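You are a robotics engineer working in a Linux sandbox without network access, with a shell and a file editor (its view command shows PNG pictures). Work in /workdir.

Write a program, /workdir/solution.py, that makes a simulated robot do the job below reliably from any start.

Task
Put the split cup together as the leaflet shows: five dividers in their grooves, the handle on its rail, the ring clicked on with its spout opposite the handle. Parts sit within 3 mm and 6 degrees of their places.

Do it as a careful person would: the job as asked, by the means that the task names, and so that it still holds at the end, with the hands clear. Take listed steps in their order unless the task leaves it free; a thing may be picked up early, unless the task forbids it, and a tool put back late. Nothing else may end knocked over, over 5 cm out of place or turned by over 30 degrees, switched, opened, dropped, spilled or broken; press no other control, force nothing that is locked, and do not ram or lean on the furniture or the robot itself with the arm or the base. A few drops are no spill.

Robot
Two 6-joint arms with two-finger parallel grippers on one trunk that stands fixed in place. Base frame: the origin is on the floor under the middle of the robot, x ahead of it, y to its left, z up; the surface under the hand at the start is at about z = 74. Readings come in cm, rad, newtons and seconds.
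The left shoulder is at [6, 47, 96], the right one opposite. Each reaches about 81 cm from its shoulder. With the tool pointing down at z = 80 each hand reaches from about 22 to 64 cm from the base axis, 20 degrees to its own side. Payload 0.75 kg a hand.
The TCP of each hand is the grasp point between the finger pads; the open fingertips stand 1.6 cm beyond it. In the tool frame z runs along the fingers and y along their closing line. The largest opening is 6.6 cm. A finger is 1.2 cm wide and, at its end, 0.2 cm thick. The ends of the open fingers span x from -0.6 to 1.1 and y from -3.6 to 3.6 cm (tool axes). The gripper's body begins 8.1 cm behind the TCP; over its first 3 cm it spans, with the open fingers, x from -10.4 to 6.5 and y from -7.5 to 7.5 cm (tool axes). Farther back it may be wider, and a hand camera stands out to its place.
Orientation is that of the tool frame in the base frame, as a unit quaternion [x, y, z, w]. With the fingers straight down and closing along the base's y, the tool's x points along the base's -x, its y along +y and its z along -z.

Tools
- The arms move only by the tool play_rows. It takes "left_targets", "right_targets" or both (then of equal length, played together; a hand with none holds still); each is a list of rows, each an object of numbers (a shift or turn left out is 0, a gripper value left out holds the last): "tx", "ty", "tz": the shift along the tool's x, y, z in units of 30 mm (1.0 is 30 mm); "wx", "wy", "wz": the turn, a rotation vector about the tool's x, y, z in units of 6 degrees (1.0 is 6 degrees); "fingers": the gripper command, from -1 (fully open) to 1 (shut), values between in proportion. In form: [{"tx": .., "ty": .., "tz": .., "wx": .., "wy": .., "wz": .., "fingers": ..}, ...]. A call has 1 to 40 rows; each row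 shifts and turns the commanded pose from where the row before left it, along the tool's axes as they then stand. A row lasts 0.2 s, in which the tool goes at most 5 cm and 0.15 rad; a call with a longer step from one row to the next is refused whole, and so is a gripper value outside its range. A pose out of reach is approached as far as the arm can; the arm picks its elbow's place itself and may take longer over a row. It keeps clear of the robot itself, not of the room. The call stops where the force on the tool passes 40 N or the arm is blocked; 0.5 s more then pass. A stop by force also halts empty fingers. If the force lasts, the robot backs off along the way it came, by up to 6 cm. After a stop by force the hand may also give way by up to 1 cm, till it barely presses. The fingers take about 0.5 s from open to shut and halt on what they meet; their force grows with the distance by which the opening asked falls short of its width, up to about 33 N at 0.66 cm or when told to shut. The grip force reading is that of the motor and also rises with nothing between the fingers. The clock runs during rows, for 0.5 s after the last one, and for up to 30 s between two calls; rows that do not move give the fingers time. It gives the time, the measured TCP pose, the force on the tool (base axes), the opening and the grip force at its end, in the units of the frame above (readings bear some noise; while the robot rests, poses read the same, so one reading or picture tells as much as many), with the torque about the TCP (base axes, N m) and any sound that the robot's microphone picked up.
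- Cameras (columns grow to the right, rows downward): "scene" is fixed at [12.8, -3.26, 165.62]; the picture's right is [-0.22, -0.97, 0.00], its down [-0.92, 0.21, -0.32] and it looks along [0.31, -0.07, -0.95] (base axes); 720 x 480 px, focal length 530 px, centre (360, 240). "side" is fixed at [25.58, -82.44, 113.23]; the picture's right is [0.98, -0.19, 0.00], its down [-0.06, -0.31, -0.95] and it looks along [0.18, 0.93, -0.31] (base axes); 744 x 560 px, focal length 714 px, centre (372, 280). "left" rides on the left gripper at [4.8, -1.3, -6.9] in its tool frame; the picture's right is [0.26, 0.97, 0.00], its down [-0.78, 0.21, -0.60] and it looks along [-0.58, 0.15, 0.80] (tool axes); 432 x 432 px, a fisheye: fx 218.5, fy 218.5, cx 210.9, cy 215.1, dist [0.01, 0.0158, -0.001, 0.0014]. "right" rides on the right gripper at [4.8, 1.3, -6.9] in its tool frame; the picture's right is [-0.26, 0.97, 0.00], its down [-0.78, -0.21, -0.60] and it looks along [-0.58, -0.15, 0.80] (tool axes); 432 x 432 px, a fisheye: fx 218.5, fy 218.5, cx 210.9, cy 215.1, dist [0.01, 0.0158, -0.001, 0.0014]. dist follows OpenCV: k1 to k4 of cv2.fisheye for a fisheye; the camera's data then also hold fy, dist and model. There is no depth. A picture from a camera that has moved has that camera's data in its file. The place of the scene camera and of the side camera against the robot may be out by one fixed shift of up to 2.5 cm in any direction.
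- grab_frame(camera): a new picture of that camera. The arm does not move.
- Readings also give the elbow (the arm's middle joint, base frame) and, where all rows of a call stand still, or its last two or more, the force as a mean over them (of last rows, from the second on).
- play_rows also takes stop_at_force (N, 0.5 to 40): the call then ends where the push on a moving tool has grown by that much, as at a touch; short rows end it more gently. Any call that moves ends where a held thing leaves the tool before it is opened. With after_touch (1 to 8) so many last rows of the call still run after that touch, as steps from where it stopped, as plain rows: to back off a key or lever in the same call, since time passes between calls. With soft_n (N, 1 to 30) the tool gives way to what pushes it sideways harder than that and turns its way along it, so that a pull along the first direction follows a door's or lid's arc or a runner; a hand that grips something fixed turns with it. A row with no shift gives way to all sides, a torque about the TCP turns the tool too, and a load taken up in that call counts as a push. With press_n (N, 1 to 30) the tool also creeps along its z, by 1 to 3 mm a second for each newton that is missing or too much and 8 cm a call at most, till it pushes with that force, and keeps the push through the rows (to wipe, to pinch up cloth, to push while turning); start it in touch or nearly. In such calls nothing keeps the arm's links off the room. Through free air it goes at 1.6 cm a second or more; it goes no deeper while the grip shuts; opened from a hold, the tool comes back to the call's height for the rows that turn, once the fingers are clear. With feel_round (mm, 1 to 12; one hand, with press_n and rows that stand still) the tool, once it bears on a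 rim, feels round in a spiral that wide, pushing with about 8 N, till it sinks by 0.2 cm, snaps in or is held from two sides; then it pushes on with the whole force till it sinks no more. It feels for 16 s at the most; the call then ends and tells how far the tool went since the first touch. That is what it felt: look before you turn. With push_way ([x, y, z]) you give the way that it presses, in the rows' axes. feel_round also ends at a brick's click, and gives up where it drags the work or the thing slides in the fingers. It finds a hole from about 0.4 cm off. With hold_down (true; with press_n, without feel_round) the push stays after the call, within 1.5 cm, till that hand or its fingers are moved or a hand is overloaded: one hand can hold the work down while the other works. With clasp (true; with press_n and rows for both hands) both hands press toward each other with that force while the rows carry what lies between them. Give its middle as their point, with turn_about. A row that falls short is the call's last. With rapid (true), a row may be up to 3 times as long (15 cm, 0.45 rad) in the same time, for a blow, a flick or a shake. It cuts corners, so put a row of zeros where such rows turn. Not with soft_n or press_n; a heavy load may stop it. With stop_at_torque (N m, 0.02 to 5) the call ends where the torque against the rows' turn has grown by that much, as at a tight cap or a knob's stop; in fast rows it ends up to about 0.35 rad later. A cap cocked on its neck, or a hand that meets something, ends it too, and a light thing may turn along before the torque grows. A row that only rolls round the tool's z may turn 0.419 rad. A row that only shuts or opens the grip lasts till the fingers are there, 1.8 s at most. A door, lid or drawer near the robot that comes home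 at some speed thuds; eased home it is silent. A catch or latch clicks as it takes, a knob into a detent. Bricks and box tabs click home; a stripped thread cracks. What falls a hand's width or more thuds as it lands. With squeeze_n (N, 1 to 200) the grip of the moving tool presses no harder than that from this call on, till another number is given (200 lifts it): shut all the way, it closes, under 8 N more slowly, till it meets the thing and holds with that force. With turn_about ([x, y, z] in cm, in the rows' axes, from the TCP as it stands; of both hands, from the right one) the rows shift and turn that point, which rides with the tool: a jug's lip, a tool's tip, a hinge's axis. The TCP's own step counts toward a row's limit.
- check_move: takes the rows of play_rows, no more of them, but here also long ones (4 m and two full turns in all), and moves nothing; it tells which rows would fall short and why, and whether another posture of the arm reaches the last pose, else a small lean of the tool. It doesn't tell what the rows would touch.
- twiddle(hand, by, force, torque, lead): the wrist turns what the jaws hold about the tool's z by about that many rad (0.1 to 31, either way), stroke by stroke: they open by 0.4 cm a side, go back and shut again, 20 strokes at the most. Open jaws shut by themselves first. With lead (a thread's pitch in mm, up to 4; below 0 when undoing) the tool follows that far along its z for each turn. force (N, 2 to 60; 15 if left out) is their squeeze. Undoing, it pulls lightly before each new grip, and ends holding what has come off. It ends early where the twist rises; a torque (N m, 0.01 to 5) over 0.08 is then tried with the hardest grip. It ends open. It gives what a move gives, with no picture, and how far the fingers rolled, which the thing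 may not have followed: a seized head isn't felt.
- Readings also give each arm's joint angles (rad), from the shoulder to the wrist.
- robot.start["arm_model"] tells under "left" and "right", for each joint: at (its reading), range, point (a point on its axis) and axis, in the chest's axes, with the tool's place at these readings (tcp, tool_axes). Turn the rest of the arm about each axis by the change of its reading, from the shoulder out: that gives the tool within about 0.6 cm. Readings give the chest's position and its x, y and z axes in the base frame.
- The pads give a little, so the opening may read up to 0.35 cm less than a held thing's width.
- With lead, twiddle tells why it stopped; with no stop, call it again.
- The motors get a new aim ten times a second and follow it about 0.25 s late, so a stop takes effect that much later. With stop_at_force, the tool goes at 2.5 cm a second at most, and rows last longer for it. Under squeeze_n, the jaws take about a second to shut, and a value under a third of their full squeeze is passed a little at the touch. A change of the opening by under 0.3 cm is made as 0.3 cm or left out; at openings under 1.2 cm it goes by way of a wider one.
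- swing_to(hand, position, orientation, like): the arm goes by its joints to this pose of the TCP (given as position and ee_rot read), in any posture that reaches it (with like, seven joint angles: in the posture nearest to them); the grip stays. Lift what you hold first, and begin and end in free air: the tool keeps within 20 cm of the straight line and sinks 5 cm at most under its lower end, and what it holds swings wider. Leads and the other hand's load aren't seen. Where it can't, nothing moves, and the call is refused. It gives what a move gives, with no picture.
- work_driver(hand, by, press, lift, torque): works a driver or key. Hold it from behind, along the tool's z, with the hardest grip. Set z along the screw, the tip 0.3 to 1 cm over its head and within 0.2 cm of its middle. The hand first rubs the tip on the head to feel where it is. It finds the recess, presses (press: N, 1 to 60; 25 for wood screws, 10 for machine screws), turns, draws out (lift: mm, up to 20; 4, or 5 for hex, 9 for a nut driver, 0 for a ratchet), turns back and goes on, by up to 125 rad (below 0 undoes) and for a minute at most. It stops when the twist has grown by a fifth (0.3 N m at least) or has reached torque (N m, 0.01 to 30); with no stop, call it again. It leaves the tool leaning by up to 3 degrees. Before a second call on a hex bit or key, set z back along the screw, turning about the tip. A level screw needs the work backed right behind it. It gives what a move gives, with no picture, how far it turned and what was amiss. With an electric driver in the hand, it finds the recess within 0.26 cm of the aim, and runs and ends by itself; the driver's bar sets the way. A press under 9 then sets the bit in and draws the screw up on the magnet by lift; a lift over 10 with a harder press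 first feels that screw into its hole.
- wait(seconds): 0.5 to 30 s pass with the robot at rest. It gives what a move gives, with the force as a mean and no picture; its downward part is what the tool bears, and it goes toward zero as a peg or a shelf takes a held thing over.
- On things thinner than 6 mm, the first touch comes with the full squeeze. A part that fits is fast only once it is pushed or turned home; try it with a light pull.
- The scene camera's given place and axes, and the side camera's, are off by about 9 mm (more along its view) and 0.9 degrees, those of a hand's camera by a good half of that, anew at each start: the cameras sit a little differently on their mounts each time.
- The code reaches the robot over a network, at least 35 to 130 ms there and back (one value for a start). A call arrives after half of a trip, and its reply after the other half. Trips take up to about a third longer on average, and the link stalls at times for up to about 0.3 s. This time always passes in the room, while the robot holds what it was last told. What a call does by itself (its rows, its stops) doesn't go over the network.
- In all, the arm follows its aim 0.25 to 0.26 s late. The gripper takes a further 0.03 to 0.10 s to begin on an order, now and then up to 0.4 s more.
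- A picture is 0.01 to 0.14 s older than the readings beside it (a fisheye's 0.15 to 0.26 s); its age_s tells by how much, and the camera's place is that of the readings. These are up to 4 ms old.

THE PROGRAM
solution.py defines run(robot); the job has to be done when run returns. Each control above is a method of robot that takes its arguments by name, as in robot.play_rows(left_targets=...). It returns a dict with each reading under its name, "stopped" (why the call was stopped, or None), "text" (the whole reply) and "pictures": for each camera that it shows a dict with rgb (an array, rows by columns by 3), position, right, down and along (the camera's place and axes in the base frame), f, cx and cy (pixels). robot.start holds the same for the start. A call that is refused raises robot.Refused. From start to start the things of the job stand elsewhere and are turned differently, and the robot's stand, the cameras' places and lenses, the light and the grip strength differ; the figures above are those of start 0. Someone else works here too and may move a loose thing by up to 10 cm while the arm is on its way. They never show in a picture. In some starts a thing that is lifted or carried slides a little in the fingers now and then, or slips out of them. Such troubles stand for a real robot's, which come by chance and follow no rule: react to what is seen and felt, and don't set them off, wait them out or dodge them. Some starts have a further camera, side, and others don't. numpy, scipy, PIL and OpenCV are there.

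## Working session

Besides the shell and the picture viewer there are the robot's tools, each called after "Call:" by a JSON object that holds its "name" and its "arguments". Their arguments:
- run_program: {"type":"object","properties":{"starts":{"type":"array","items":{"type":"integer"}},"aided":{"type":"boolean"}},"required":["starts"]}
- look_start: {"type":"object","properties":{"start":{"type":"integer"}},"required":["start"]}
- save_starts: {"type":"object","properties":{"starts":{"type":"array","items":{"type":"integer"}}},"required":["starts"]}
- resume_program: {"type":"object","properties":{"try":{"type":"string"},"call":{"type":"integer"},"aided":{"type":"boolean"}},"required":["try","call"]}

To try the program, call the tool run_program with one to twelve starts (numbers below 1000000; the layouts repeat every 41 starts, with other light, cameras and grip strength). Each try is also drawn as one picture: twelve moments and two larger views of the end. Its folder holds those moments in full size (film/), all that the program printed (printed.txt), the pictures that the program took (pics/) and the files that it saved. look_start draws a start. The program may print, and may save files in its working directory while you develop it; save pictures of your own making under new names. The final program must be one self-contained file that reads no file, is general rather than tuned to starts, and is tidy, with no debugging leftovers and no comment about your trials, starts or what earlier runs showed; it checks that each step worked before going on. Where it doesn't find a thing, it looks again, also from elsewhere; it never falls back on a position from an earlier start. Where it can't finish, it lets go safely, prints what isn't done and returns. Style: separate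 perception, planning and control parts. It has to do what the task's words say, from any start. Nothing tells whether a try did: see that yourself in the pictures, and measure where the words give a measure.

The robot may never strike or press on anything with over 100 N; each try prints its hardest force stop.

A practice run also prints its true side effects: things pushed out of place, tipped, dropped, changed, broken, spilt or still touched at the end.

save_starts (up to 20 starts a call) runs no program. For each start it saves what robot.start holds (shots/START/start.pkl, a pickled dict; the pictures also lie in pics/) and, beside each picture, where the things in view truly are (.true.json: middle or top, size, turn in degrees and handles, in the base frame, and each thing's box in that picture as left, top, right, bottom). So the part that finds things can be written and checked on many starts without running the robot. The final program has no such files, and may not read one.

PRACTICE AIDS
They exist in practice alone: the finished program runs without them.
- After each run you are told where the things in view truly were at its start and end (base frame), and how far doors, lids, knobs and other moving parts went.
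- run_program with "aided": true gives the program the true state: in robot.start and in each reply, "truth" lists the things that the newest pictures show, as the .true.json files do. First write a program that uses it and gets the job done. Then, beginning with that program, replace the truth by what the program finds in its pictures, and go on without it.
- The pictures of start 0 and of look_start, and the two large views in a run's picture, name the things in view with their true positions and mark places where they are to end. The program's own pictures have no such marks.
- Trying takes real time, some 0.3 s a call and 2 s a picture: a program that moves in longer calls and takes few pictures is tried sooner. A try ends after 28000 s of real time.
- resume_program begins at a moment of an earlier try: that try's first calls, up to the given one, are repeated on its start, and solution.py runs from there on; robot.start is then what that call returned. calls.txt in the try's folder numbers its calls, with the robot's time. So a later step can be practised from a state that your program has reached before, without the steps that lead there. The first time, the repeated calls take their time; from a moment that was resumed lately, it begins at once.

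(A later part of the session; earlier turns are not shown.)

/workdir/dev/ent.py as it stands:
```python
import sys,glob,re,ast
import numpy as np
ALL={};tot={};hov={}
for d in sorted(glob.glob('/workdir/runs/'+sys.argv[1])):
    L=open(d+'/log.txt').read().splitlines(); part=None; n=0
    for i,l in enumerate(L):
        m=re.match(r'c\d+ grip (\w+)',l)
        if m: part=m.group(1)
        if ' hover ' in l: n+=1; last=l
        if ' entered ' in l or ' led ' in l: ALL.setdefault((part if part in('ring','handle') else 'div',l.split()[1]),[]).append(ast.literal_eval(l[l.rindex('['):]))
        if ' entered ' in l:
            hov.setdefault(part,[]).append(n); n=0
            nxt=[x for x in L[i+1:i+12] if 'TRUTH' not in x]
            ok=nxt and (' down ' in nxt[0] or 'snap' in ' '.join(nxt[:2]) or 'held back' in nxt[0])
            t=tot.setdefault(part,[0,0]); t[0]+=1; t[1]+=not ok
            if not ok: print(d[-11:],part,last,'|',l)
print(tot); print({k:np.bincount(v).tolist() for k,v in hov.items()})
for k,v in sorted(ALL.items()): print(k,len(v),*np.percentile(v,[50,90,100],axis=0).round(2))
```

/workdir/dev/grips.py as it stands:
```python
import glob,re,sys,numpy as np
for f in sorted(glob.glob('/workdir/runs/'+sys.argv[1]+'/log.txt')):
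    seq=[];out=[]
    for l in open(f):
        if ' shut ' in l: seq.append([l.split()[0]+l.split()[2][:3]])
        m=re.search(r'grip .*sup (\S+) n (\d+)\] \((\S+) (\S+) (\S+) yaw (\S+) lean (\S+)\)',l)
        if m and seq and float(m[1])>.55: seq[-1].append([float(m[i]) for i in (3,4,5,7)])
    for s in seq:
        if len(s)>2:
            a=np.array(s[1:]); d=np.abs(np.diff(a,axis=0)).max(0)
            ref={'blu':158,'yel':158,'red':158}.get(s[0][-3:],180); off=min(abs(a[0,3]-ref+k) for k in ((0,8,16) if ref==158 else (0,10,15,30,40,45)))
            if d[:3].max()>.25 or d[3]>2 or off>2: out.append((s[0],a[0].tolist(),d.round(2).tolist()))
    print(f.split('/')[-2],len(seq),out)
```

Call:
{"name": "run_program", "arguments": {"starts": [14,27,28,29,30,31,32,33,34,35,36,37], "aided": true}}

```text
start 14: the program ran to its end; ended at 567 s after 335 calls; force stops 0; side effects: none; picture: runs/023_start14/film.png
truly, at the start (base frame, cm): split cup middle [42.6, -2.7, 78.2], turned 141.0 degrees; blue divider middle [40.2, 16.1, 78.5], turned -72.0 degrees; yellow divider middle [48.4, 18.7, 78.5], turned -72.0 degrees; yellow divider middle [32.4, 13.6, 78.5], turned -72.0 degrees; red divider middle [36.2, 14.8, 78.5], turned -72.0 degrees; red divider middle [44.2, 17.4, 78.5], turned -72.0 degrees; cup handle middle [24.8, 9.7, 76.9], turned -38.0 degrees; spout ring middle [43.9, -30.2, 75.3], turned 175.0 degrees; divider rack middle [40.3, 16.1, 75.1], turned -72.0 degrees; split cup leaflet middle [66.0, 0.6, 87.3], turned -89.0 degrees; red painting middle [32.6, 50.0, 74.8], turned -96.0 degrees; purple painting middle [45.6, 50.0, 74.8], turned -82.0 degrees
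truly, at the end (base frame, cm): split cup middle [32.5, -6.1, 78.2], turned 135.0 degrees; blue divider middle [33.0, -6.5, 78.4], turned -45.0 degrees; yellow divider middle [31.8, -7.7, 78.4], turned -45.0 degrees; yellow divider middle [34.2, -5.3, 78.4], turned -45.0 degrees; red divider middle [35.3, -4.1, 78.4], turned -45.0 degrees; red divider middle [30.7, -8.9, 78.4], turned -45.0 degrees; cup handle middle [27.5, -1.1, 78.1], turned 135.0 degrees; spout ring middle [33.6, -7.2, 83.1], turned 135.0 degrees; red painting middle [32.6, 50.0, 74.8], turned -96.0 degrees; purple painting middle [45.6, 50.0, 74.8], turned -82.0 degrees; hub disc middle [50.6, -78.5, 74.7], turned -90.0 degrees
The split cup is put together.
calls 335 t 567.1 cpu 58

start 27: the program ran to its end; ended at 486 s after 302 calls; force stops 0; side effects: none; picture: runs/023_start27/film.png
truly, at the start (base frame, cm): split cup middle [48.0, -7.1, 78.2], turned -54.0 degrees; blue divider middle [48.5, 15.0, 78.5], turned -80.0 degrees; yellow divider middle [57.0, 16.5, 78.5], turned -80.0 degrees; yellow divider middle [40.5, 13.5, 78.5], turned -80.0 degrees; red divider middle [44.4, 14.2, 78.5], turned -80.0 degrees; red divider middle [52.7, 15.7, 78.5], turned -80.0 degrees; cup handle middle [40.1, -27.1, 76.9], turned 40.0 degrees; spout ring middle [51.6, -25.9, 75.3], turned -3.0 degrees; divider rack middle [48.6, 15.0, 75.1], turned -80.0 degrees; red painting middle [37.6, 50.0, 74.8], turned -96.0 degrees; purple painting middle [50.6, 50.0, 74.8], turned -82.0 degrees
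truly, at the end (base frame, cm): split cup middle [33.7, -4.8, 78.2], turned -65.0 degrees; blue divider middle [33.4, -4.2, 78.4], turned -65.0 degrees; yellow divider middle [31.9, -4.9, 78.4], turned -65.0 degrees; yellow divider middle [35.0, -3.5, 78.4], turned -65.0 degrees; red divider middle [36.5, -2.9, 78.4], turned -65.0 degrees; red divider middle [30.5, -5.7, 78.4], turned -65.0 degrees; cup handle middle [36.7, -11.2, 78.1], turned -65.0 degrees; spout ring middle [33.1, -3.3, 83.1], turned -66.0 degrees; red painting middle [37.6, 50.0, 74.8], turned -96.0 degrees; purple painting middle [50.6, 50.0, 74.8], turned -82.0 degrees
The split cup is put together.
calls 302 t 485.8 cpu 44

start 28: the program ran to its end; ended at 504 s after 286 calls; force stops 0; side effects: none; picture: runs/023_start28/film.png
truly, at the start (base frame, cm): split cup middle [28.0, -9.9, 78.2], turned -110.0 degrees; blue divider middle [33.6, 11.0, 78.5], turned -101.0 degrees; yellow divider middle [42.1, 9.4, 78.5], turned -101.0 degrees; yellow divider middle [25.6, 12.5, 78.5], turned -101.0 degrees; red divider middle [29.5, 11.8, 78.5], turned -101.0 degrees; red divider middle [37.8, 10.3, 78.5], turned -101.0 degrees; cup handle middle [45.2, -17.7, 76.9], turned 56.0 degrees; spout ring middle [33.4, -29.9, 75.3], turned 68.0 degrees; divider rack middle [33.7, 11.0, 75.1], turned -101.0 degrees
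truly, at the end (base frame, cm): split cup middle [29.0, -8.3, 78.2], turned -110.0 degrees; blue divider middle [29.2, -7.8, 78.4], turned -110.0 degrees; yellow divider middle [27.6, -7.1, 78.4], turned -110.0 degrees; yellow divider middle [30.8, -8.3, 78.4], turned -110.0 degrees; red divider middle [32.3, -8.9, 78.4], turned -110.0 degrees; red divider middle [26.1, -6.7, 78.4], turned -110.0 degrees; cup handle middle [26.5, -14.9, 78.1], turned -110.0 degrees; spout ring middle [29.5, -6.8, 83.1], turned -110.0 degrees; red painting middle [27.6, 50.0, 74.8], turned -96.0 degrees; purple painting middle [40.6, 50.0, 74.8], turned -82.0 degrees; hub disc middle [45.6, -78.5, 74.7], turned -90.0 degrees; spindle knob middle [52.6, -72.5, 74.9], turned -90.0 degrees
The split cup is put together.
calls 286 t 503.8 cpu 52

start 29: the program ran to its end; ended at 515 s after 310 calls; force stops 0; side effects: none; picture: runs/023_start29/film.png
truly, at the start (base frame, cm): split cup middle [39.7, -12.7, 78.2], turned -59.0 degrees; blue divider middle [35.0, 11.1, 78.5], turned -101.0 degrees; yellow divider middle [43.5, 9.5, 78.5], turned -101.0 degrees; yellow divider middle [27.0, 12.7, 78.5], turned -101.0 degrees; red divider middle [30.9, 11.9, 78.5], turned -101.0 degrees; red divider middle [39.1, 10.4, 78.5], turned -101.0 degrees; cup handle middle [45.9, 0.2, 76.9], turned -122.0 degrees; spout ring middle [28.1, -31.4, 75.3], turned 173.0 degrees; divider rack middle [35.1, 11.1, 75.1], turned -101.0 degrees; split cup leaflet middle [67.3, -18.3, 87.3], turned -89.0 degrees
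truly, at the end (base frame, cm): split cup middle [40.1, -10.6, 78.2], turned -58.0 degrees; blue divider middle [39.8, -10.0, 78.4], turned -58.0 degrees; yellow divider middle [38.3, -10.9, 78.4], turned -58.0 degrees; yellow divider middle [41.2, -9.1, 78.4], turned -58.0 degrees; red divider middle [42.6, -8.3, 78.4], turned -58.0 degrees; red divider middle [37.0, -11.7, 78.4], turned -58.0 degrees; cup handle middle [43.9, -16.5, 78.1], turned -58.0 degrees; spout ring middle [39.3, -9.2, 83.1], turned -58.0 degrees; red painting middle [27.6, 50.0, 74.8], turned -96.0 degrees; purple painting middle [40.6, 50.0, 74.8], turned -82.0 degrees; hub disc middle [45.6, -78.5, 74.7], turned -90.0 degrees; spindle knob middle [52.6, -72.5, 74.9], turned -90.0 degrees
The split cup is put together.
calls 310 t 514.8 cpu 43

start 30: the program ran to its end; ended at 563 s after 331 calls; force stops 0; side effects: none; picture: runs/023_start30/film.png
truly, at the start (base frame, cm): split cup middle [53.6, -12.9, 78.2], turned 84.0 degrees; blue divider middle [49.4, 9.5, 78.5], turned -118.0 degrees; yellow divider middle [57.0, 5.5, 78.5], turned -118.0 degrees; yellow divider middle [42.2, 13.4, 78.5], turned -118.0 degrees; red divider middle [45.7, 11.5, 78.5], turned -118.0 degrees; red divider middle [53.1, 7.6, 78.5], turned -118.0 degrees; cup handle middle [37.3, -8.1, 76.9], turned -21.0 degrees; spout ring middle [47.7, -33.1, 75.3], turned 80.0 degrees; divider rack middle [49.5, 9.5, 75.1], turned -118.0 degrees
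truly, at the end (base frame, cm): split cup middle [29.6, -1.4, 78.2], turned 99.0 degrees; blue divider middle [29.7, -2.1, 78.4], turned -81.0 degrees; yellow divider middle [31.4, -1.8, 78.4], turned -81.0 degrees; yellow divider middle [28.0, -2.3, 78.4], turned -81.0 degrees; red divider middle [26.4, -2.5, 78.4], turned -81.0 degrees; red divider middle [33.0, -1.6, 78.4], turned -81.0 degrees; cup handle middle [28.5, 5.6, 78.1], turned 99.0 degrees; spout ring middle [29.9, -3.0, 83.1], turned 99.0 degrees; red painting middle [37.6, 45.0, 74.8], turned -96.0 degrees; purple painting middle [50.6, 45.0, 74.8], turned -82.0 degrees
The split cup is put together.
calls 331 t 562.6 cpu 47

start 31: the program ran to its end; ended at 502 s after 308 calls; force stops 0; side effects: none; picture: runs/023_start31/film.png
truly, at the start (base frame, cm): split cup middle [47.8, 11.3, 78.2], turned 3.0 degrees; blue divider middle [32.0, 25.5, 78.5], turned -82.0 degrees; yellow divider middle [40.5, 26.6, 78.5], turned -82.0 degrees; yellow divider middle [23.9, 24.4, 78.5], turned -82.0 degrees; red divider middle [27.8, 24.9, 78.5], turned -82.0 degrees; red divider middle [36.2, 26.0, 78.5], turned -82.0 degrees; cup handle middle [34.3, -9.2, 76.9], turned 30.0 degrees; spout ring middle [48.4, -6.7, 75.3], turned 165.0 degrees; divider rack middle [32.1, 25.5, 75.1], turned -82.0 degrees; split cup leaflet middle [74.4, -3.1, 87.3], turned -86.0 degrees; purple painting middle [45.6, 65.0, 74.8], turned -82.0 degrees; red painting middle [32.6, 65.0, 74.8], turned -96.0 degrees
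truly, at the end (base frame, cm): split cup middle [30.0, -0.3, 78.2], turned 127.0 degrees; blue divider middle [30.4, -0.9, 78.4], turned -53.0 degrees; yellow divider middle [29.0, -1.9, 78.4], turned -53.0 degrees; yellow divider middle [31.7, 0.1, 78.4], turned -53.0 degrees; red divider middle [33.1, 1.0, 78.4], turned -53.0 degrees; red divider middle [27.8, -2.9, 78.4], turned -53.0 degrees; cup handle middle [25.8, 5.4, 78.1], turned 127.0 degrees; spout ring middle [30.9, -1.6, 83.1], turned 127.0 degrees; red painting middle [32.6, 65.0, 74.8], turned -96.0 degrees; purple painting middle [45.6, 65.0, 74.8], turned -82.0 degrees; hub disc middle [50.6, -63.5, 74.7], turned -90.0 degrees; spindle knob middle [57.6, -57.5, 74.9], turned -90.0 degrees
The split cup is put together.
calls 308 t 501.7 cpu 50

start 32: the program ran to its end; ended at 487 s after 291 calls; force stops 0; side effects: none; picture: runs/023_start32/film.png
truly, at the start (base frame, cm): split cup middle [33.2, 2.7, 78.2], turned 88.0 degrees; blue divider middle [39.4, 20.1, 78.5], turned -102.0 degrees; yellow divider middle [47.8, 18.4, 78.5], turned -102.0 degrees; yellow divider middle [31.4, 21.8, 78.5], turned -102.0 degrees; red divider middle [35.3, 21.0, 78.5], turned -102.0 degrees; red divider middle [43.5, 19.3, 78.5], turned -102.0 degrees; cup handle middle [48.8, -0.3, 76.9], turned -130.0 degrees; spout ring middle [45.5, -27.4, 75.3], turned -146.0 degrees; divider rack middle [39.5, 20.1, 75.1], turned -102.0 degrees; purple painting middle [45.6, 55.0, 74.8], turned -82.0 degrees; red painting middle [32.6, 55.0, 74.8], turned -96.0 degrees; split cup leaflet middle [73.2, -14.7, 87.3], turned -100.0 degrees
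truly, at the end (base frame, cm): split cup middle [33.9, 1.1, 78.2], turned 86.0 degrees; blue divider middle [33.9, 0.3, 78.4], turned -94.0 degrees; yellow divider middle [32.2, 0.5, 78.4], turned -94.0 degrees; yellow divider middle [35.6, 0.3, 78.4], turned -94.0 degrees; red divider middle [37.2, 0.1, 78.4], turned -94.0 degrees; red divider middle [30.6, 0.6, 78.4], turned -94.0 degrees; cup handle middle [34.4, 8.1, 78.1], turned 86.0 degrees; spout ring middle [33.8, -0.5, 83.1], turned 87.0 degrees; red painting middle [32.6, 55.0, 74.8], turned -96.0 degrees; purple painting middle [45.6, 55.0, 74.8], turned -82.0 degrees; hub disc middle [50.6, -73.5, 74.7], turned -90.0 degrees; spindle knob middle [57.6, -67.5, 74.9], turned -90.0 degrees
The split cup is put together.
calls 291 t 487.1 cpu 47

start 33: the program ran to its end; ended at 598 s after 349 calls; force stops 0; side effects: none; picture: runs/023_start33/film.png
truly, at the start (base frame, cm): split cup middle [40.6, -6.2, 78.2], turned -167.0 degrees; blue divider middle [29.8, 11.2, 78.5], turned -79.0 degrees; yellow divider middle [38.2, 12.9, 78.5], turned -79.0 degrees; yellow divider middle [21.7, 9.6, 78.5], turned -79.0 degrees; red divider middle [25.7, 10.4, 78.5], turned -79.0 degrees; red divider middle [33.9, 12.0, 78.5], turned -79.0 degrees; cup handle middle [22.8, -13.2, 76.9], turned 38.0 degrees; spout ring middle [29.7, -39.2, 75.3], turned 29.0 degrees; divider rack middle [29.9, 11.2, 75.1], turned -79.0 degrees; split cup leaflet middle [65.4, -24.0, 87.3], turned -79.0 degrees; red painting middle [27.6, 45.0, 74.8], turned -96.0 degrees
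truly, at the end (base frame, cm): split cup middle [33.0, -3.9, 78.2], turned -57.0 degrees; blue divider middle [32.6, -3.4, 78.4], turned -57.0 degrees; yellow divider middle [34.1, -2.5, 78.4], turned -57.0 degrees; yellow divider middle [31.2, -4.3, 78.4], turned -57.0 degrees; red divider middle [29.9, -5.1, 78.4], turned -57.0 degrees; red divider middle [35.5, -1.6, 78.4], turned -57.0 degrees; cup handle middle [36.9, -9.8, 78.1], turned -57.0 degrees; spout ring middle [32.2, -2.6, 83.1], turned -57.0 degrees; red painting middle [27.6, 45.0, 74.8], turned -96.0 degrees; purple painting middle [40.6, 45.0, 74.8], turned -82.0 degrees; spindle knob middle [52.6, -77.5, 74.9], turned -90.0 degrees; hub disc middle [45.6, -83.5, 74.7], turned -90.0 degrees; blue painting middle [27.6, 90.0, 74.8], turned -86.0 degrees
The split cup is put together.
calls 349 t 598.2 cpu 60

start 34: the program ran to its end; ended at 508 s after 308 calls; force stops 0; side effects: none; picture: runs/023_start34/film.png
truly, at the start (base frame, cm): split cup middle [37.6, 3.4, 78.2], turned -157.0 degrees; blue divider middle [44.8, 20.2, 78.5], turned -70.0 degrees; yellow divider middle [52.9, 23.1, 78.5], turned -70.0 degrees; yellow divider middle [37.1, 17.4, 78.5], turned -70.0 degrees; red divider middle [40.9, 18.8, 78.5], turned -70.0 degrees; red divider middle [48.7, 21.6, 78.5], turned -70.0 degrees; cup handle middle [25.3, -27.1, 76.9], turned 41.0 degrees; spout ring middle [41.7, -20.1, 75.3], turned 9.0 degrees; divider rack middle [44.9, 20.2, 75.1], turned -70.0 degrees; split cup leaflet middle [73.2, -0.8, 87.3], turned -83.0 degrees; red painting middle [32.6, 55.0, 74.8], turned -96.0 degrees
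truly, at the end (base frame, cm): split cup middle [33.5, -4.8, 78.2], turned -53.0 degrees; blue divider middle [33.1, -4.3, 78.4], turned -53.0 degrees; yellow divider middle [34.5, -3.3, 78.4], turned -53.0 degrees; yellow divider middle [31.7, -5.3, 78.4], turned -53.0 degrees; red divider middle [30.4, -6.2, 78.4], turned -53.0 degrees; red divider middle [35.7, -2.3, 78.4], turned -53.0 degrees; cup handle middle [37.7, -10.4, 78.1], turned -53.0 degrees; spout ring middle [32.5, -3.5, 83.1], turned -54.0 degrees; red painting middle [32.6, 55.0, 74.8], turned -96.0 degrees; purple painting middle [45.6, 55.0, 74.8], turned -82.0 degrees; hub disc middle [50.6, -73.5, 74.7], turned -90.0 degrees; spindle knob middle [57.6, -67.5, 74.9], turned -90.0 degrees
The split cup is put together.
calls 308 t 508.0 cpu 50

start 35: the program ran to its end; ended at 549 s after 327 calls; force stops 0; side effects: none; picture: runs/023_start35/film.png
truly, at the start (base frame, cm): split cup middle [49.8, -6.0, 78.2], turned -178.0 degrees; blue divider middle [40.4, 8.3, 78.5], turned -62.0 degrees; yellow divider middle [48.0, 12.3, 78.5], turned -62.0 degrees; yellow divider middle [33.1, 4.5, 78.5], turned -62.0 degrees; red divider middle [36.6, 6.4, 78.5], turned -62.0 degrees; red divider middle [44.1, 10.2, 78.5], turned -62.0 degrees; cup handle middle [59.4, -19.8, 76.9], turned 169.0 degrees; spout ring middle [38.8, -29.0, 75.3], turned 126.0 degrees; divider rack middle [40.5, 8.3, 75.1], turned -62.0 degrees; red painting middle [37.6, 45.0, 74.8], turned -96.0 degrees; purple painting middle [50.6, 45.0, 74.8], turned -82.0 degrees
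truly, at the end (base frame, cm): split cup middle [32.0, -8.2, 78.2], turned -71.0 degrees; blue divider middle [31.8, -7.6, 78.4], turned -71.0 degrees; yellow divider middle [30.2, -8.1, 78.4], turned -71.0 degrees; yellow divider middle [33.4, -7.0, 78.4], turned -71.0 degrees; red divider middle [34.9, -6.4, 78.4], turned -71.0 degrees; red divider middle [28.6, -8.6, 78.4], turned -71.0 degrees; cup handle middle [34.3, -14.8, 78.1], turned -71.0 degrees; spout ring middle [31.5, -6.7, 83.1], turned -70.0 degrees; red painting middle [37.6, 45.0, 74.8], turned -96.0 degrees; purple painting middle [50.6, 45.0, 74.8], turned -82.0 degrees
The split cup is put together.
calls 327 t 549.2 cpu 53

start 36: the program ran to its end; ended at 538 s after 320 calls; force stops 0; side effects: none; picture: runs/023_start36/film.png
truly, at the start (base frame, cm): split cup middle [32.1, -7.3, 78.2], turned -99.0 degrees; blue divider middle [45.9, 13.3, 78.5], turned -118.0 degrees; yellow divider middle [53.5, 9.3, 78.5], turned -118.0 degrees; yellow divider middle [38.6, 17.1, 78.5], turned -118.0 degrees; red divider middle [42.2, 15.3, 78.5], turned -118.0 degrees; red divider middle [49.6, 11.4, 78.5], turned -118.0 degrees; cup handle middle [34.4, -31.8, 76.9], turned -25.0 degrees; spout ring middle [48.5, -13.7, 75.3], turned -3.0 degrees; divider rack middle [46.0, 13.3, 75.1], turned -118.0 degrees
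truly, at the end (base frame, cm): split cup middle [32.3, -7.9, 78.2], turned -100.0 degrees; blue divider middle [32.4, -7.3, 78.4], turned -100.0 degrees; yellow divider middle [30.7, -7.0, 78.4], turned -100.0 degrees; yellow divider middle [34.1, -7.6, 78.4], turned -100.0 degrees; red divider middle [29.2, -6.6, 78.4], turned -100.0 degrees; red divider middle [35.6, -7.8, 78.4], turned -100.0 degrees; cup handle middle [31.1, -14.8, 78.1], turned -100.0 degrees; spout ring middle [32.6, -6.3, 83.1], turned -101.0 degrees; red painting middle [32.6, 50.0, 74.8], turned -96.0 degrees; hub disc middle [50.6, -78.5, 74.7], turned -90.0 degrees; spindle knob middle [57.6, -72.5, 74.9], turned -90.0 degrees
The split cup is put together.
calls 320 t 537.6 cpu 51

start 37: the program ran to its end; ended at 532 s after 321 calls; force stops 0; side effects: none; picture: runs/023_start37/film.png
truly, at the start (base frame, cm): split cup middle [37.3, 5.1, 78.2], turned -138.0 degrees; blue divider middle [41.9, 24.2, 78.5], turned -82.0 degrees; yellow divider middle [50.5, 25.3, 78.5], turned -82.0 degrees; yellow divider middle [33.8, 23.1, 78.5], turned -82.0 degrees; red divider middle [37.8, 23.6, 78.5], turned -82.0 degrees; red divider middle [46.1, 24.7, 78.5], turned -82.0 degrees; cup handle middle [51.5, -0.5, 76.9], turned -39.0 degrees; spout ring middle [31.6, -18.1, 75.3], turned -109.0 degrees; divider rack middle [42.0, 24.2, 75.1], turned -82.0 degrees; purple painting middle [40.6, 60.0, 74.8], turned -82.0 degrees; teal squeeze bottle middle [76.6, 44.5, 81.9], turned -90.0 degrees; red painting middle [27.6, 60.0, 74.8], turned -96.0 degrees; orange squeeze bottle middle [78.1, 37.0, 81.9], turned -90.0 degrees; split cup leaflet middle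 [70.4, 9.9, 87.3], turned -95.0 degrees
truly, at the end (base frame, cm): split cup middle [27.6, -3.7, 78.2], turned 107.0 degrees; blue divider middle [27.8, -4.3, 78.4], turned -73.0 degrees; yellow divider middle [26.2, -4.8, 78.4], turned -73.0 degrees; yellow divider middle [29.5, -3.8, 78.4], turned -73.0 degrees; red divider middle [31.0, -3.5, 78.4], turned -73.0 degrees; red divider middle [24.6, -5.2, 78.4], turned -73.0 degrees; cup handle middle [25.6, 3.0, 78.1], turned 107.0 degrees; spout ring middle [28.1, -5.2, 83.1], turned 107.0 degrees; red painting middle [27.6, 60.0, 74.8], turned -96.0 degrees; purple painting middle [40.6, 60.0, 74.8], turned -82.0 degrees; hub disc middle [45.6, -68.5, 74.7], turned -90.0 degrees; spindle knob middle [52.6, -62.5, 74.9], turned -90.0 degrees
The split cup is put together.
calls 321 t 531.5 cpu 41
```

```bash
cd /workdir; grep -h -c "trouble:" runs/023_*/printed.txt; grep "trouble:" runs/023_*/printed.txt; cd dev; python3 ent.py '023*' | tail -20; python3 grips.py '023*' 2>&1 | tail -30
```

```text
0
0
0
0
0
0
0
0
0
0
0
0
{'blue': [12, 0], 'yellow': [24, 0], 'red': [24, 0], 'handle': [12, 0], 'ring': [12, 0]}
{'blue': [0, 11, 0, 1], 'yellow': [0, 21, 2, 1], 'red': [0, 21, 2, 1], 'handle': [0, 8, 2, 2], 'ring': [0, 12]}
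('div', 'entered') 60 [0.1  0.04 0.16] [0.18 0.07 0.29] [0.25 0.11 0.42]
('div', 'led') 81 [0.13 0.08 0.09] [0.22 0.17 0.23] [0.31 0.25 0.78]
('handle', 'entered') 12 [0.06 0.08 0.12] [0.11 0.13 0.15] [0.12 0.17 0.19]
('handle', 'led') 19 [0.09 0.07 0.09] [0.24 0.22 0.25] [0.31 0.25 0.29]
('ring', 'entered') 12 [0.1  0.16 0.56] [0.16 0.23 0.64] [0.29 0.25 0.67]
('ring', 'led') 12 [0.1  0.13 0.15] [0.17 0.21 0.31] [0.22 0.22 0.38]
023_start14 8 [('c65blu', [2.62, 0.05, 7.21, 160.2], [0.06, 0.0, 0.01, 0.4])]
023_start27 8 [('c206red', [2.64, 0.03, 6.51, 159.2], [0.15, 0.03, 0.28, 0.5])]
023_start28 7 [('c221han', [-0.52, -0.03, 5.04, 166.4], [0.4, 0.01, 0.06, 4.1])]
023_start29 8 []
023_start30 10 []
023_start31 8 [('c36cup', [0.62, 5.03, 8.43, 178.5], [0.16, 0.03, 0.32, 0.4]), ('c141yel', [1.23, 0.01, 6.83, 169.8], [0.05, 0.01, 0.01, 0.4]), ('c182red', [2.35, -0.01, 6.71, 160.6], [0.05, 0.02, 0.26, 2.0]), ('c218red', [1.0, 0.05, 6.69, 170.2], [0.05, 0.01, 0.01, 0.4])]
023_start32 8 []
023_start33 8 [('c264han', [0.87, 0.06, 5.21, 177.2], [0.27, 0.01, 0.26, 0.8])]
023_start34 8 []
023_start35 8 []
023_start36 8 []
023_start37 9 []
```

```bash
cd /workdir; cat src/10_models.py; cat dev/h_log.py; ls runs/023_start14 runs/023_start14/film | head -40
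```

```text
# ======================================================================================
# Shapes of the parts and of the hand
# ======================================================================================

TABLE = 74.0
CUP_RADIUS, CUP_BORE, CUP_HEIGHT, CUP_FLOOR = 5.1, 4.85, 8.5, 0.47
DIVIDER_HEIGHT, DIVIDER_THICKNESS = 7.9, 0.22
DIVIDER_WIDTH = {"blue": 9.5, "yellow": 8.8, "red": 6.6}
GROOVE_OFFSET = {"blue": 0.0, "yellow": 1.72, "red": 3.33}
RIB_END = {"blue": 4.08, "yellow": 3.72, "red": 2.68}
GROOVES = [("blue", 0), ("yellow", 1), ("yellow", -1), ("red", 1), ("red", -1)]    # in the leaflet's order
RACK_PITCH, RACK_FLOOR, RACK_HEIGHT = 4.2, 0.6, 2.2
RACK_SLOTS = [("blue", 0), ("yellow", 2), ("yellow", -2), ("red", 1), ("red", -1)]
HANDLE_HEIGHT, RAIL_TOP = 5.8, 7.3
RING_SKIRT, RING_TOP = 1.05, 2.7
HANDLE_SEAT = shift(7.7, 0, 1.18)                   # places in the cup, whose x axis points to its rail
RING_SEAT = shift(0, 0, CUP_HEIGHT - 0.7)
MAX_GAP, FINGERTIP = 6.6, np.array([0.42, 0, 1.59])
BOTH = (1, -1)


def divider_seat(colour, side):
    return shift(0, side * GROOVE_OFFSET[colour], CUP_FLOOR)


def make_divider(colour):
    half = DIVIDER_WIDTH[colour] / 2
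    plate = box((-half, half), (-DIVIDER_THICKNESS / 2, DIVIDER_THICKNESS / 2), (0, DIVIDER_HEIGHT))
    return Shape(colour, [plate], (0, 0, DIVIDER_HEIGHT / 2))


def make_rail():
    return [box((5.0, 6.4), (-1.2, 1.2), (0, 1.2)), box((5.0, 5.65), (-0.4, 0.4), (1.2, 7.0)),
            box((5.65, 5.95), (-0.75, 0.75), (1.2, RAIL_TOP))]


def make_cup():
    solids = [Tube(CUP_BORE, CUP_RADIUS, 0, CUP_HEIGHT), Tube(0, CUP_BORE, 0, CUP_FLOOR)] + make_rail()
    for (colour, side), end in itertools.product(GROOVES, BOTH):
        y = side * GROOVE_OFFSET[colour]
        solids.append(box((end * RIB_END[colour], end * DIVIDER_WIDTH[colour] / 2), (y - 0.45, y + 0.45), (0, 7.8)))
    return Shape("white", solids, (0, 0, CUP_HEIGHT), spacing=2.0)


def make_handle():
    tall, loop = (0, HANDLE_HEIGHT), (-0.86, 0.86)
    solids = [box((-1.65, -1.32), (-1.2, 1.2), tall), box((1.4, 2.48), loop, (0, 5.77)),
              box((-1.32, 1.4), loop, (0, 0.6)), box((-1.32, 1.4), loop, (4.87, 5.77))]
    for side in BOTH:
        solids += [box((-2.5, -1.65), (0.82 * side, 1.2 * side), tall),
                   box((-2.5, -2.16), (0.46 * side, 0.82 * side), tall)]
    return Shape("teal", solids, (0, 0, HANDLE_HEIGHT / 2), spacing=0.2)


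def make_ring():
    top = RING_SKIRT
    solids = [Tube(5.2, 5.45, 0, top - 0.05), Tube(4.565, 5.45, top - 0.05, top),
              box((-0.59, 0.59), (-5, 5), (top - 0.05, top + 0.02)), box((-0.54, 0.54), (-1.53, 1.53), (top, 2.67)),
              Convex([(x, y * side, z - sink) for x, y, z in ((-7.18, 1.1, 1.83), (-4.6, 2.4, top))
                      for side in BOTH for sink in (0, 0.2)])]
    posts = [(-2.39, 4.83, top), (-4.77, 2.44, top), (-7.35, 1.05, 1.6)]
    for side, wall in itertools.product(BOTH, (posts[:2], posts[1:])):
        solids.append(Convex([(x + 0.2 * inner, (y - 0.27 * inner) * side, z)
                              for x, y, foot in wall for z in (foot, 2.42) for inner in (0, 1)]))
    return Shape("teal", solids, (0, 0, top))


@functools.lru_cache(maxsize=None)
def make_fingers(gap):
    """Both fingers in the tool's frame; only the lines of their tips are used for fitting."""
    def solid(profile, side, thickness):
        return Convex([(x, side * (gap / 2 + 0.099 * (1.59 - z) + outer * thickness(z)), z)
                       for x, z in profile for outer in (0, 1)])

    wedge = [(0.92, 1.59), (-0.08, 1.59), (-2.71, -5.7), (2.37, -5.7)]
    knuckle = circle(0.87, 0, 0.55)[0][:, :2] + (1.97, -5.05)
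    root = [(2.3, -5.7), (-2.0, -5.7), (-2.0, -8.1), (2.3, -8.1)]
    solids = [solid(wedge, side, lambda z: 0.135 + 0.316 * (1.59 - z)) for side in BOTH]
    solids += [solid(profile, side, lambda z: 1.9) for profile in (knuckle, root) for side in BOTH]
    fingers = Shape("black", solids, (4.79, 0, -6.94), spacing=0.15)
    tips = fingers.points[:, 2] > -4.0
    fingers.points, fingers.tangents = fingers.points[tips], fingers.tangents[tips]
    return fingers


@functools.lru_cache(maxsize=None)
def hand_points(gap):
    """Points all over the fingers, the camera and the gripper's body, in the tool's frame."""
    body = [box((3.2, 6.5), (-2.9, 2.9), (-9, -5.6)), box((-4, 4), (-7.5, 7.5), (-14, -8.1)),
            Convex([(x, y, z) for x, z in ((-10.4, -8.1), (-13, -11), (-13, -16), (6.5, -16), (6.5, -8.1))
                    for y in (-3, 3)])]
    solids = make_fingers(gap).solids[:2] + body
    return np.vstack([solid.edges(2.5)[0] for solid in solids] + [solid.corners for solid in solids])


CUP, HANDLE, RING = make_cup(), make_handle(), make_ring()
LEAFLET = Shape("white", [Convex([(x, y, z) for x in (-21, 21) for y, z in ((-9.65, 0), (9.65, 0), (4.4, 26.5))])],
                spacing=2.0)
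RACK = Shape("wood", [box((-3, 3), (-10.5, 10.5), (0, RACK_HEIGHT))], spacing=2.0)
DIVIDERS = {colour: make_divider(colour) for colour in DIVIDER_WIDTH}


import pickle,traceback,os,time
LOG=open('log.txt','w'); STATE=dict(n=0,calls=0,t=0,truth={}); REC=[]; MOVES=[]; CASES=[]
def _fmt(a):
    if isinstance(a,Fit): return f'[sup {a.support:.2f} n {a.count}]'
    if isinstance(a,np.ndarray) and a.shape==(4,4): return '(%.2f %.2f %.2f yaw %.1f lean %.1f)'%(*a[:3,3],yaw_of(a)/DEG,lean_of(a)/DEG)
    if isinstance(a,np.ndarray) and a.shape==(6,): return '<%.2f %.2f %.2f | %.1f %.1f %.1f>'%(*a[:3],*a[3:]/DEG)
    if isinstance(a,np.ndarray): return str(a.round(2).tolist())
    if isinstance(a,(float,np.floating)): return f'{a:.2f}'
    if isinstance(a,(tuple,list)): return ' '.join(map(_fmt,a))
    return str(a)
def note(*a,picture=None,thing=None,eyes=None):
    tag=''
    if picture is not None:
        f=[x for x in a if isinstance(x,Fit)][0]; STATE['n']+=1; tag=f" #{STATE['n']}"; k=2
        cues=cup_cues(picture,f.pose,2.,eyes.scene.empty_grooves,eyes.scene.fitted) if thing is eyes.scene.cup else outline_cues(picture,thing.shape,f.pose,2.)
        im=cv2.resize(np.clip(picture.rgb,0,255).astype(np.uint8),None,fx=k,fy=k,interpolation=cv2.INTER_CUBIC)
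        for c in cues:
            hit=((c.scores>.2)&(abs(c.offsets)<1.2)).any(1)
            for (x,y),h in zip(c.lines.pixels,hit): cv2.circle(im,(int(((x+.5)*k-.5)*8),int(((y+.5)*k-.5)*8)),7,(0,255,0) if h else (255,0,255),-1,cv2.LINE_AA,3)
        names={id(CUP):'CUP',id(HANDLE):'HANDLE',id(RING):'RING',id(RACK):'RACK',id(LEAFLET):'LEAFLET',**{id(v):k for k,v in DIVIDERS.items()}}
        key=lambda s:names.get(id(s)) or round(2*abs(s.corners[0,1]),1)
        CASES.append(dict(n=STATE['n'],kind=a[0],rec=max(i for i,r in enumerate(REC) if r[0]=='grab_frame'),gains=dict(eyes.gains),pose=picture.pose,blockers=[(key(s),p) for s,p in picture.blockers],shape=key(thing.shape),fit=f.pose,support=f.support,empty=eyes.scene.empty_grooves,fitted=[(key(s),p) for s,p in eyes.scene.fitted]))
        cv2.imwrite(f"v{STATE['n']:03d}.jpg",im[...,::-1],[1,88])
    LOG.write(f"c{STATE['calls']} "+_fmt(a)+tag+'\n'); LOG.flush()
def heard(r,arm):
    MOVES.append((STATE['calls'],arm.hand,arm.goal,arm.ways,joints_for(arm.hand,arm.command),arm.joints,arm.gap,arm.load and arm.load.name))
    keys=[k for k in r if 'sound' in k or 'hear' in k or 'micro' in k]
    if keys or r['stopped']: note('REPLY',r['stopped'],{k:r[k] for k in keys},arm.gap)
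    elif any(w in r['text'] for w in ('click','thud','sound')): note('TEXT',r['text'][-300:])
class Recorder:
    def __init__(s,robot): s.robot=robot; s.start=robot.start; s.Refused=robot.Refused
    def __getattr__(s,name):
        def call(**kw):
            STATE['calls']+=1; r=getattr(s.robot,name)(**kw); STATE['t']=r.get('t',STATE['t'])
            REC.append((name,dict({k:v for k,v in r.items() if k!='pictures' or name=='grab_frame'},kw=kw)))
            if name=='grab_frame' and r.get('truth'):
                for t in r['truth']:
                    key=t['name']; v=(*t['centre'],t['yaw'],t['tilt'],*t['foot_top_z']); old=STATE['truth'].setdefault(key,[])
                    if v not in old and 'leaflet' not in key:
                        if old and 'divider' not in key or old and STATE['calls']>9: note('   TRUTH',key,str(v))
                        old.append(v)
            return r
        return call
_run=run
def run(robot):
    t=time.process_time()
    try: _run(Recorder(robot))
    except Exception: print(traceback.format_exc()[-900:])
    print('calls',STATE['calls'],'t',STATE['t'],'cpu',round(time.process_time()-t))
    pickle.dump(({k:v for k,v in robot.start.items()},REC,CASES),open('rec.pkl','wb')); pickle.dump(MOVES,open('moves.pkl','wb'))
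runs/023_start14:
calls.txt
film
film.png
log.txt
moves.pkl
pics
printed.txt
rec.pkl
solution.py
v001.jpg
v002.jpg
v003.jpg
v004.jpg
v005.jpg
v006.jpg
v007.jpg
v008.jpg
v009.jpg
v010.jpg
v011.jpg
v012.jpg
v013.jpg
v014.jpg
v015.jpg
v016.jpg
v017.jpg
v018.jpg
v019.jpg
v020.jpg
v021.jpg
v022.jpg
v023.jpg
v024.jpg
v025.jpg
v026.jpg
v027.jpg
v028.jpg
v029.jpg
v030.jpg
```

```bash
cd /workdir; ls view | head -60; ls start0/pics; df -h /workdir | tail -1; du -sh runs
```

```text
a.png
b.png
c.png
h0.png
h16.png
h3.png
h5.png
handle.png
ring.png
000_left.json
000_left.png
000_right.json
000_right.png
000_scene.json
000_scene.png
000_side.json
000_side.png
/dev/vda        252G  6.0G   76G   8% /
4.3G	runs
```

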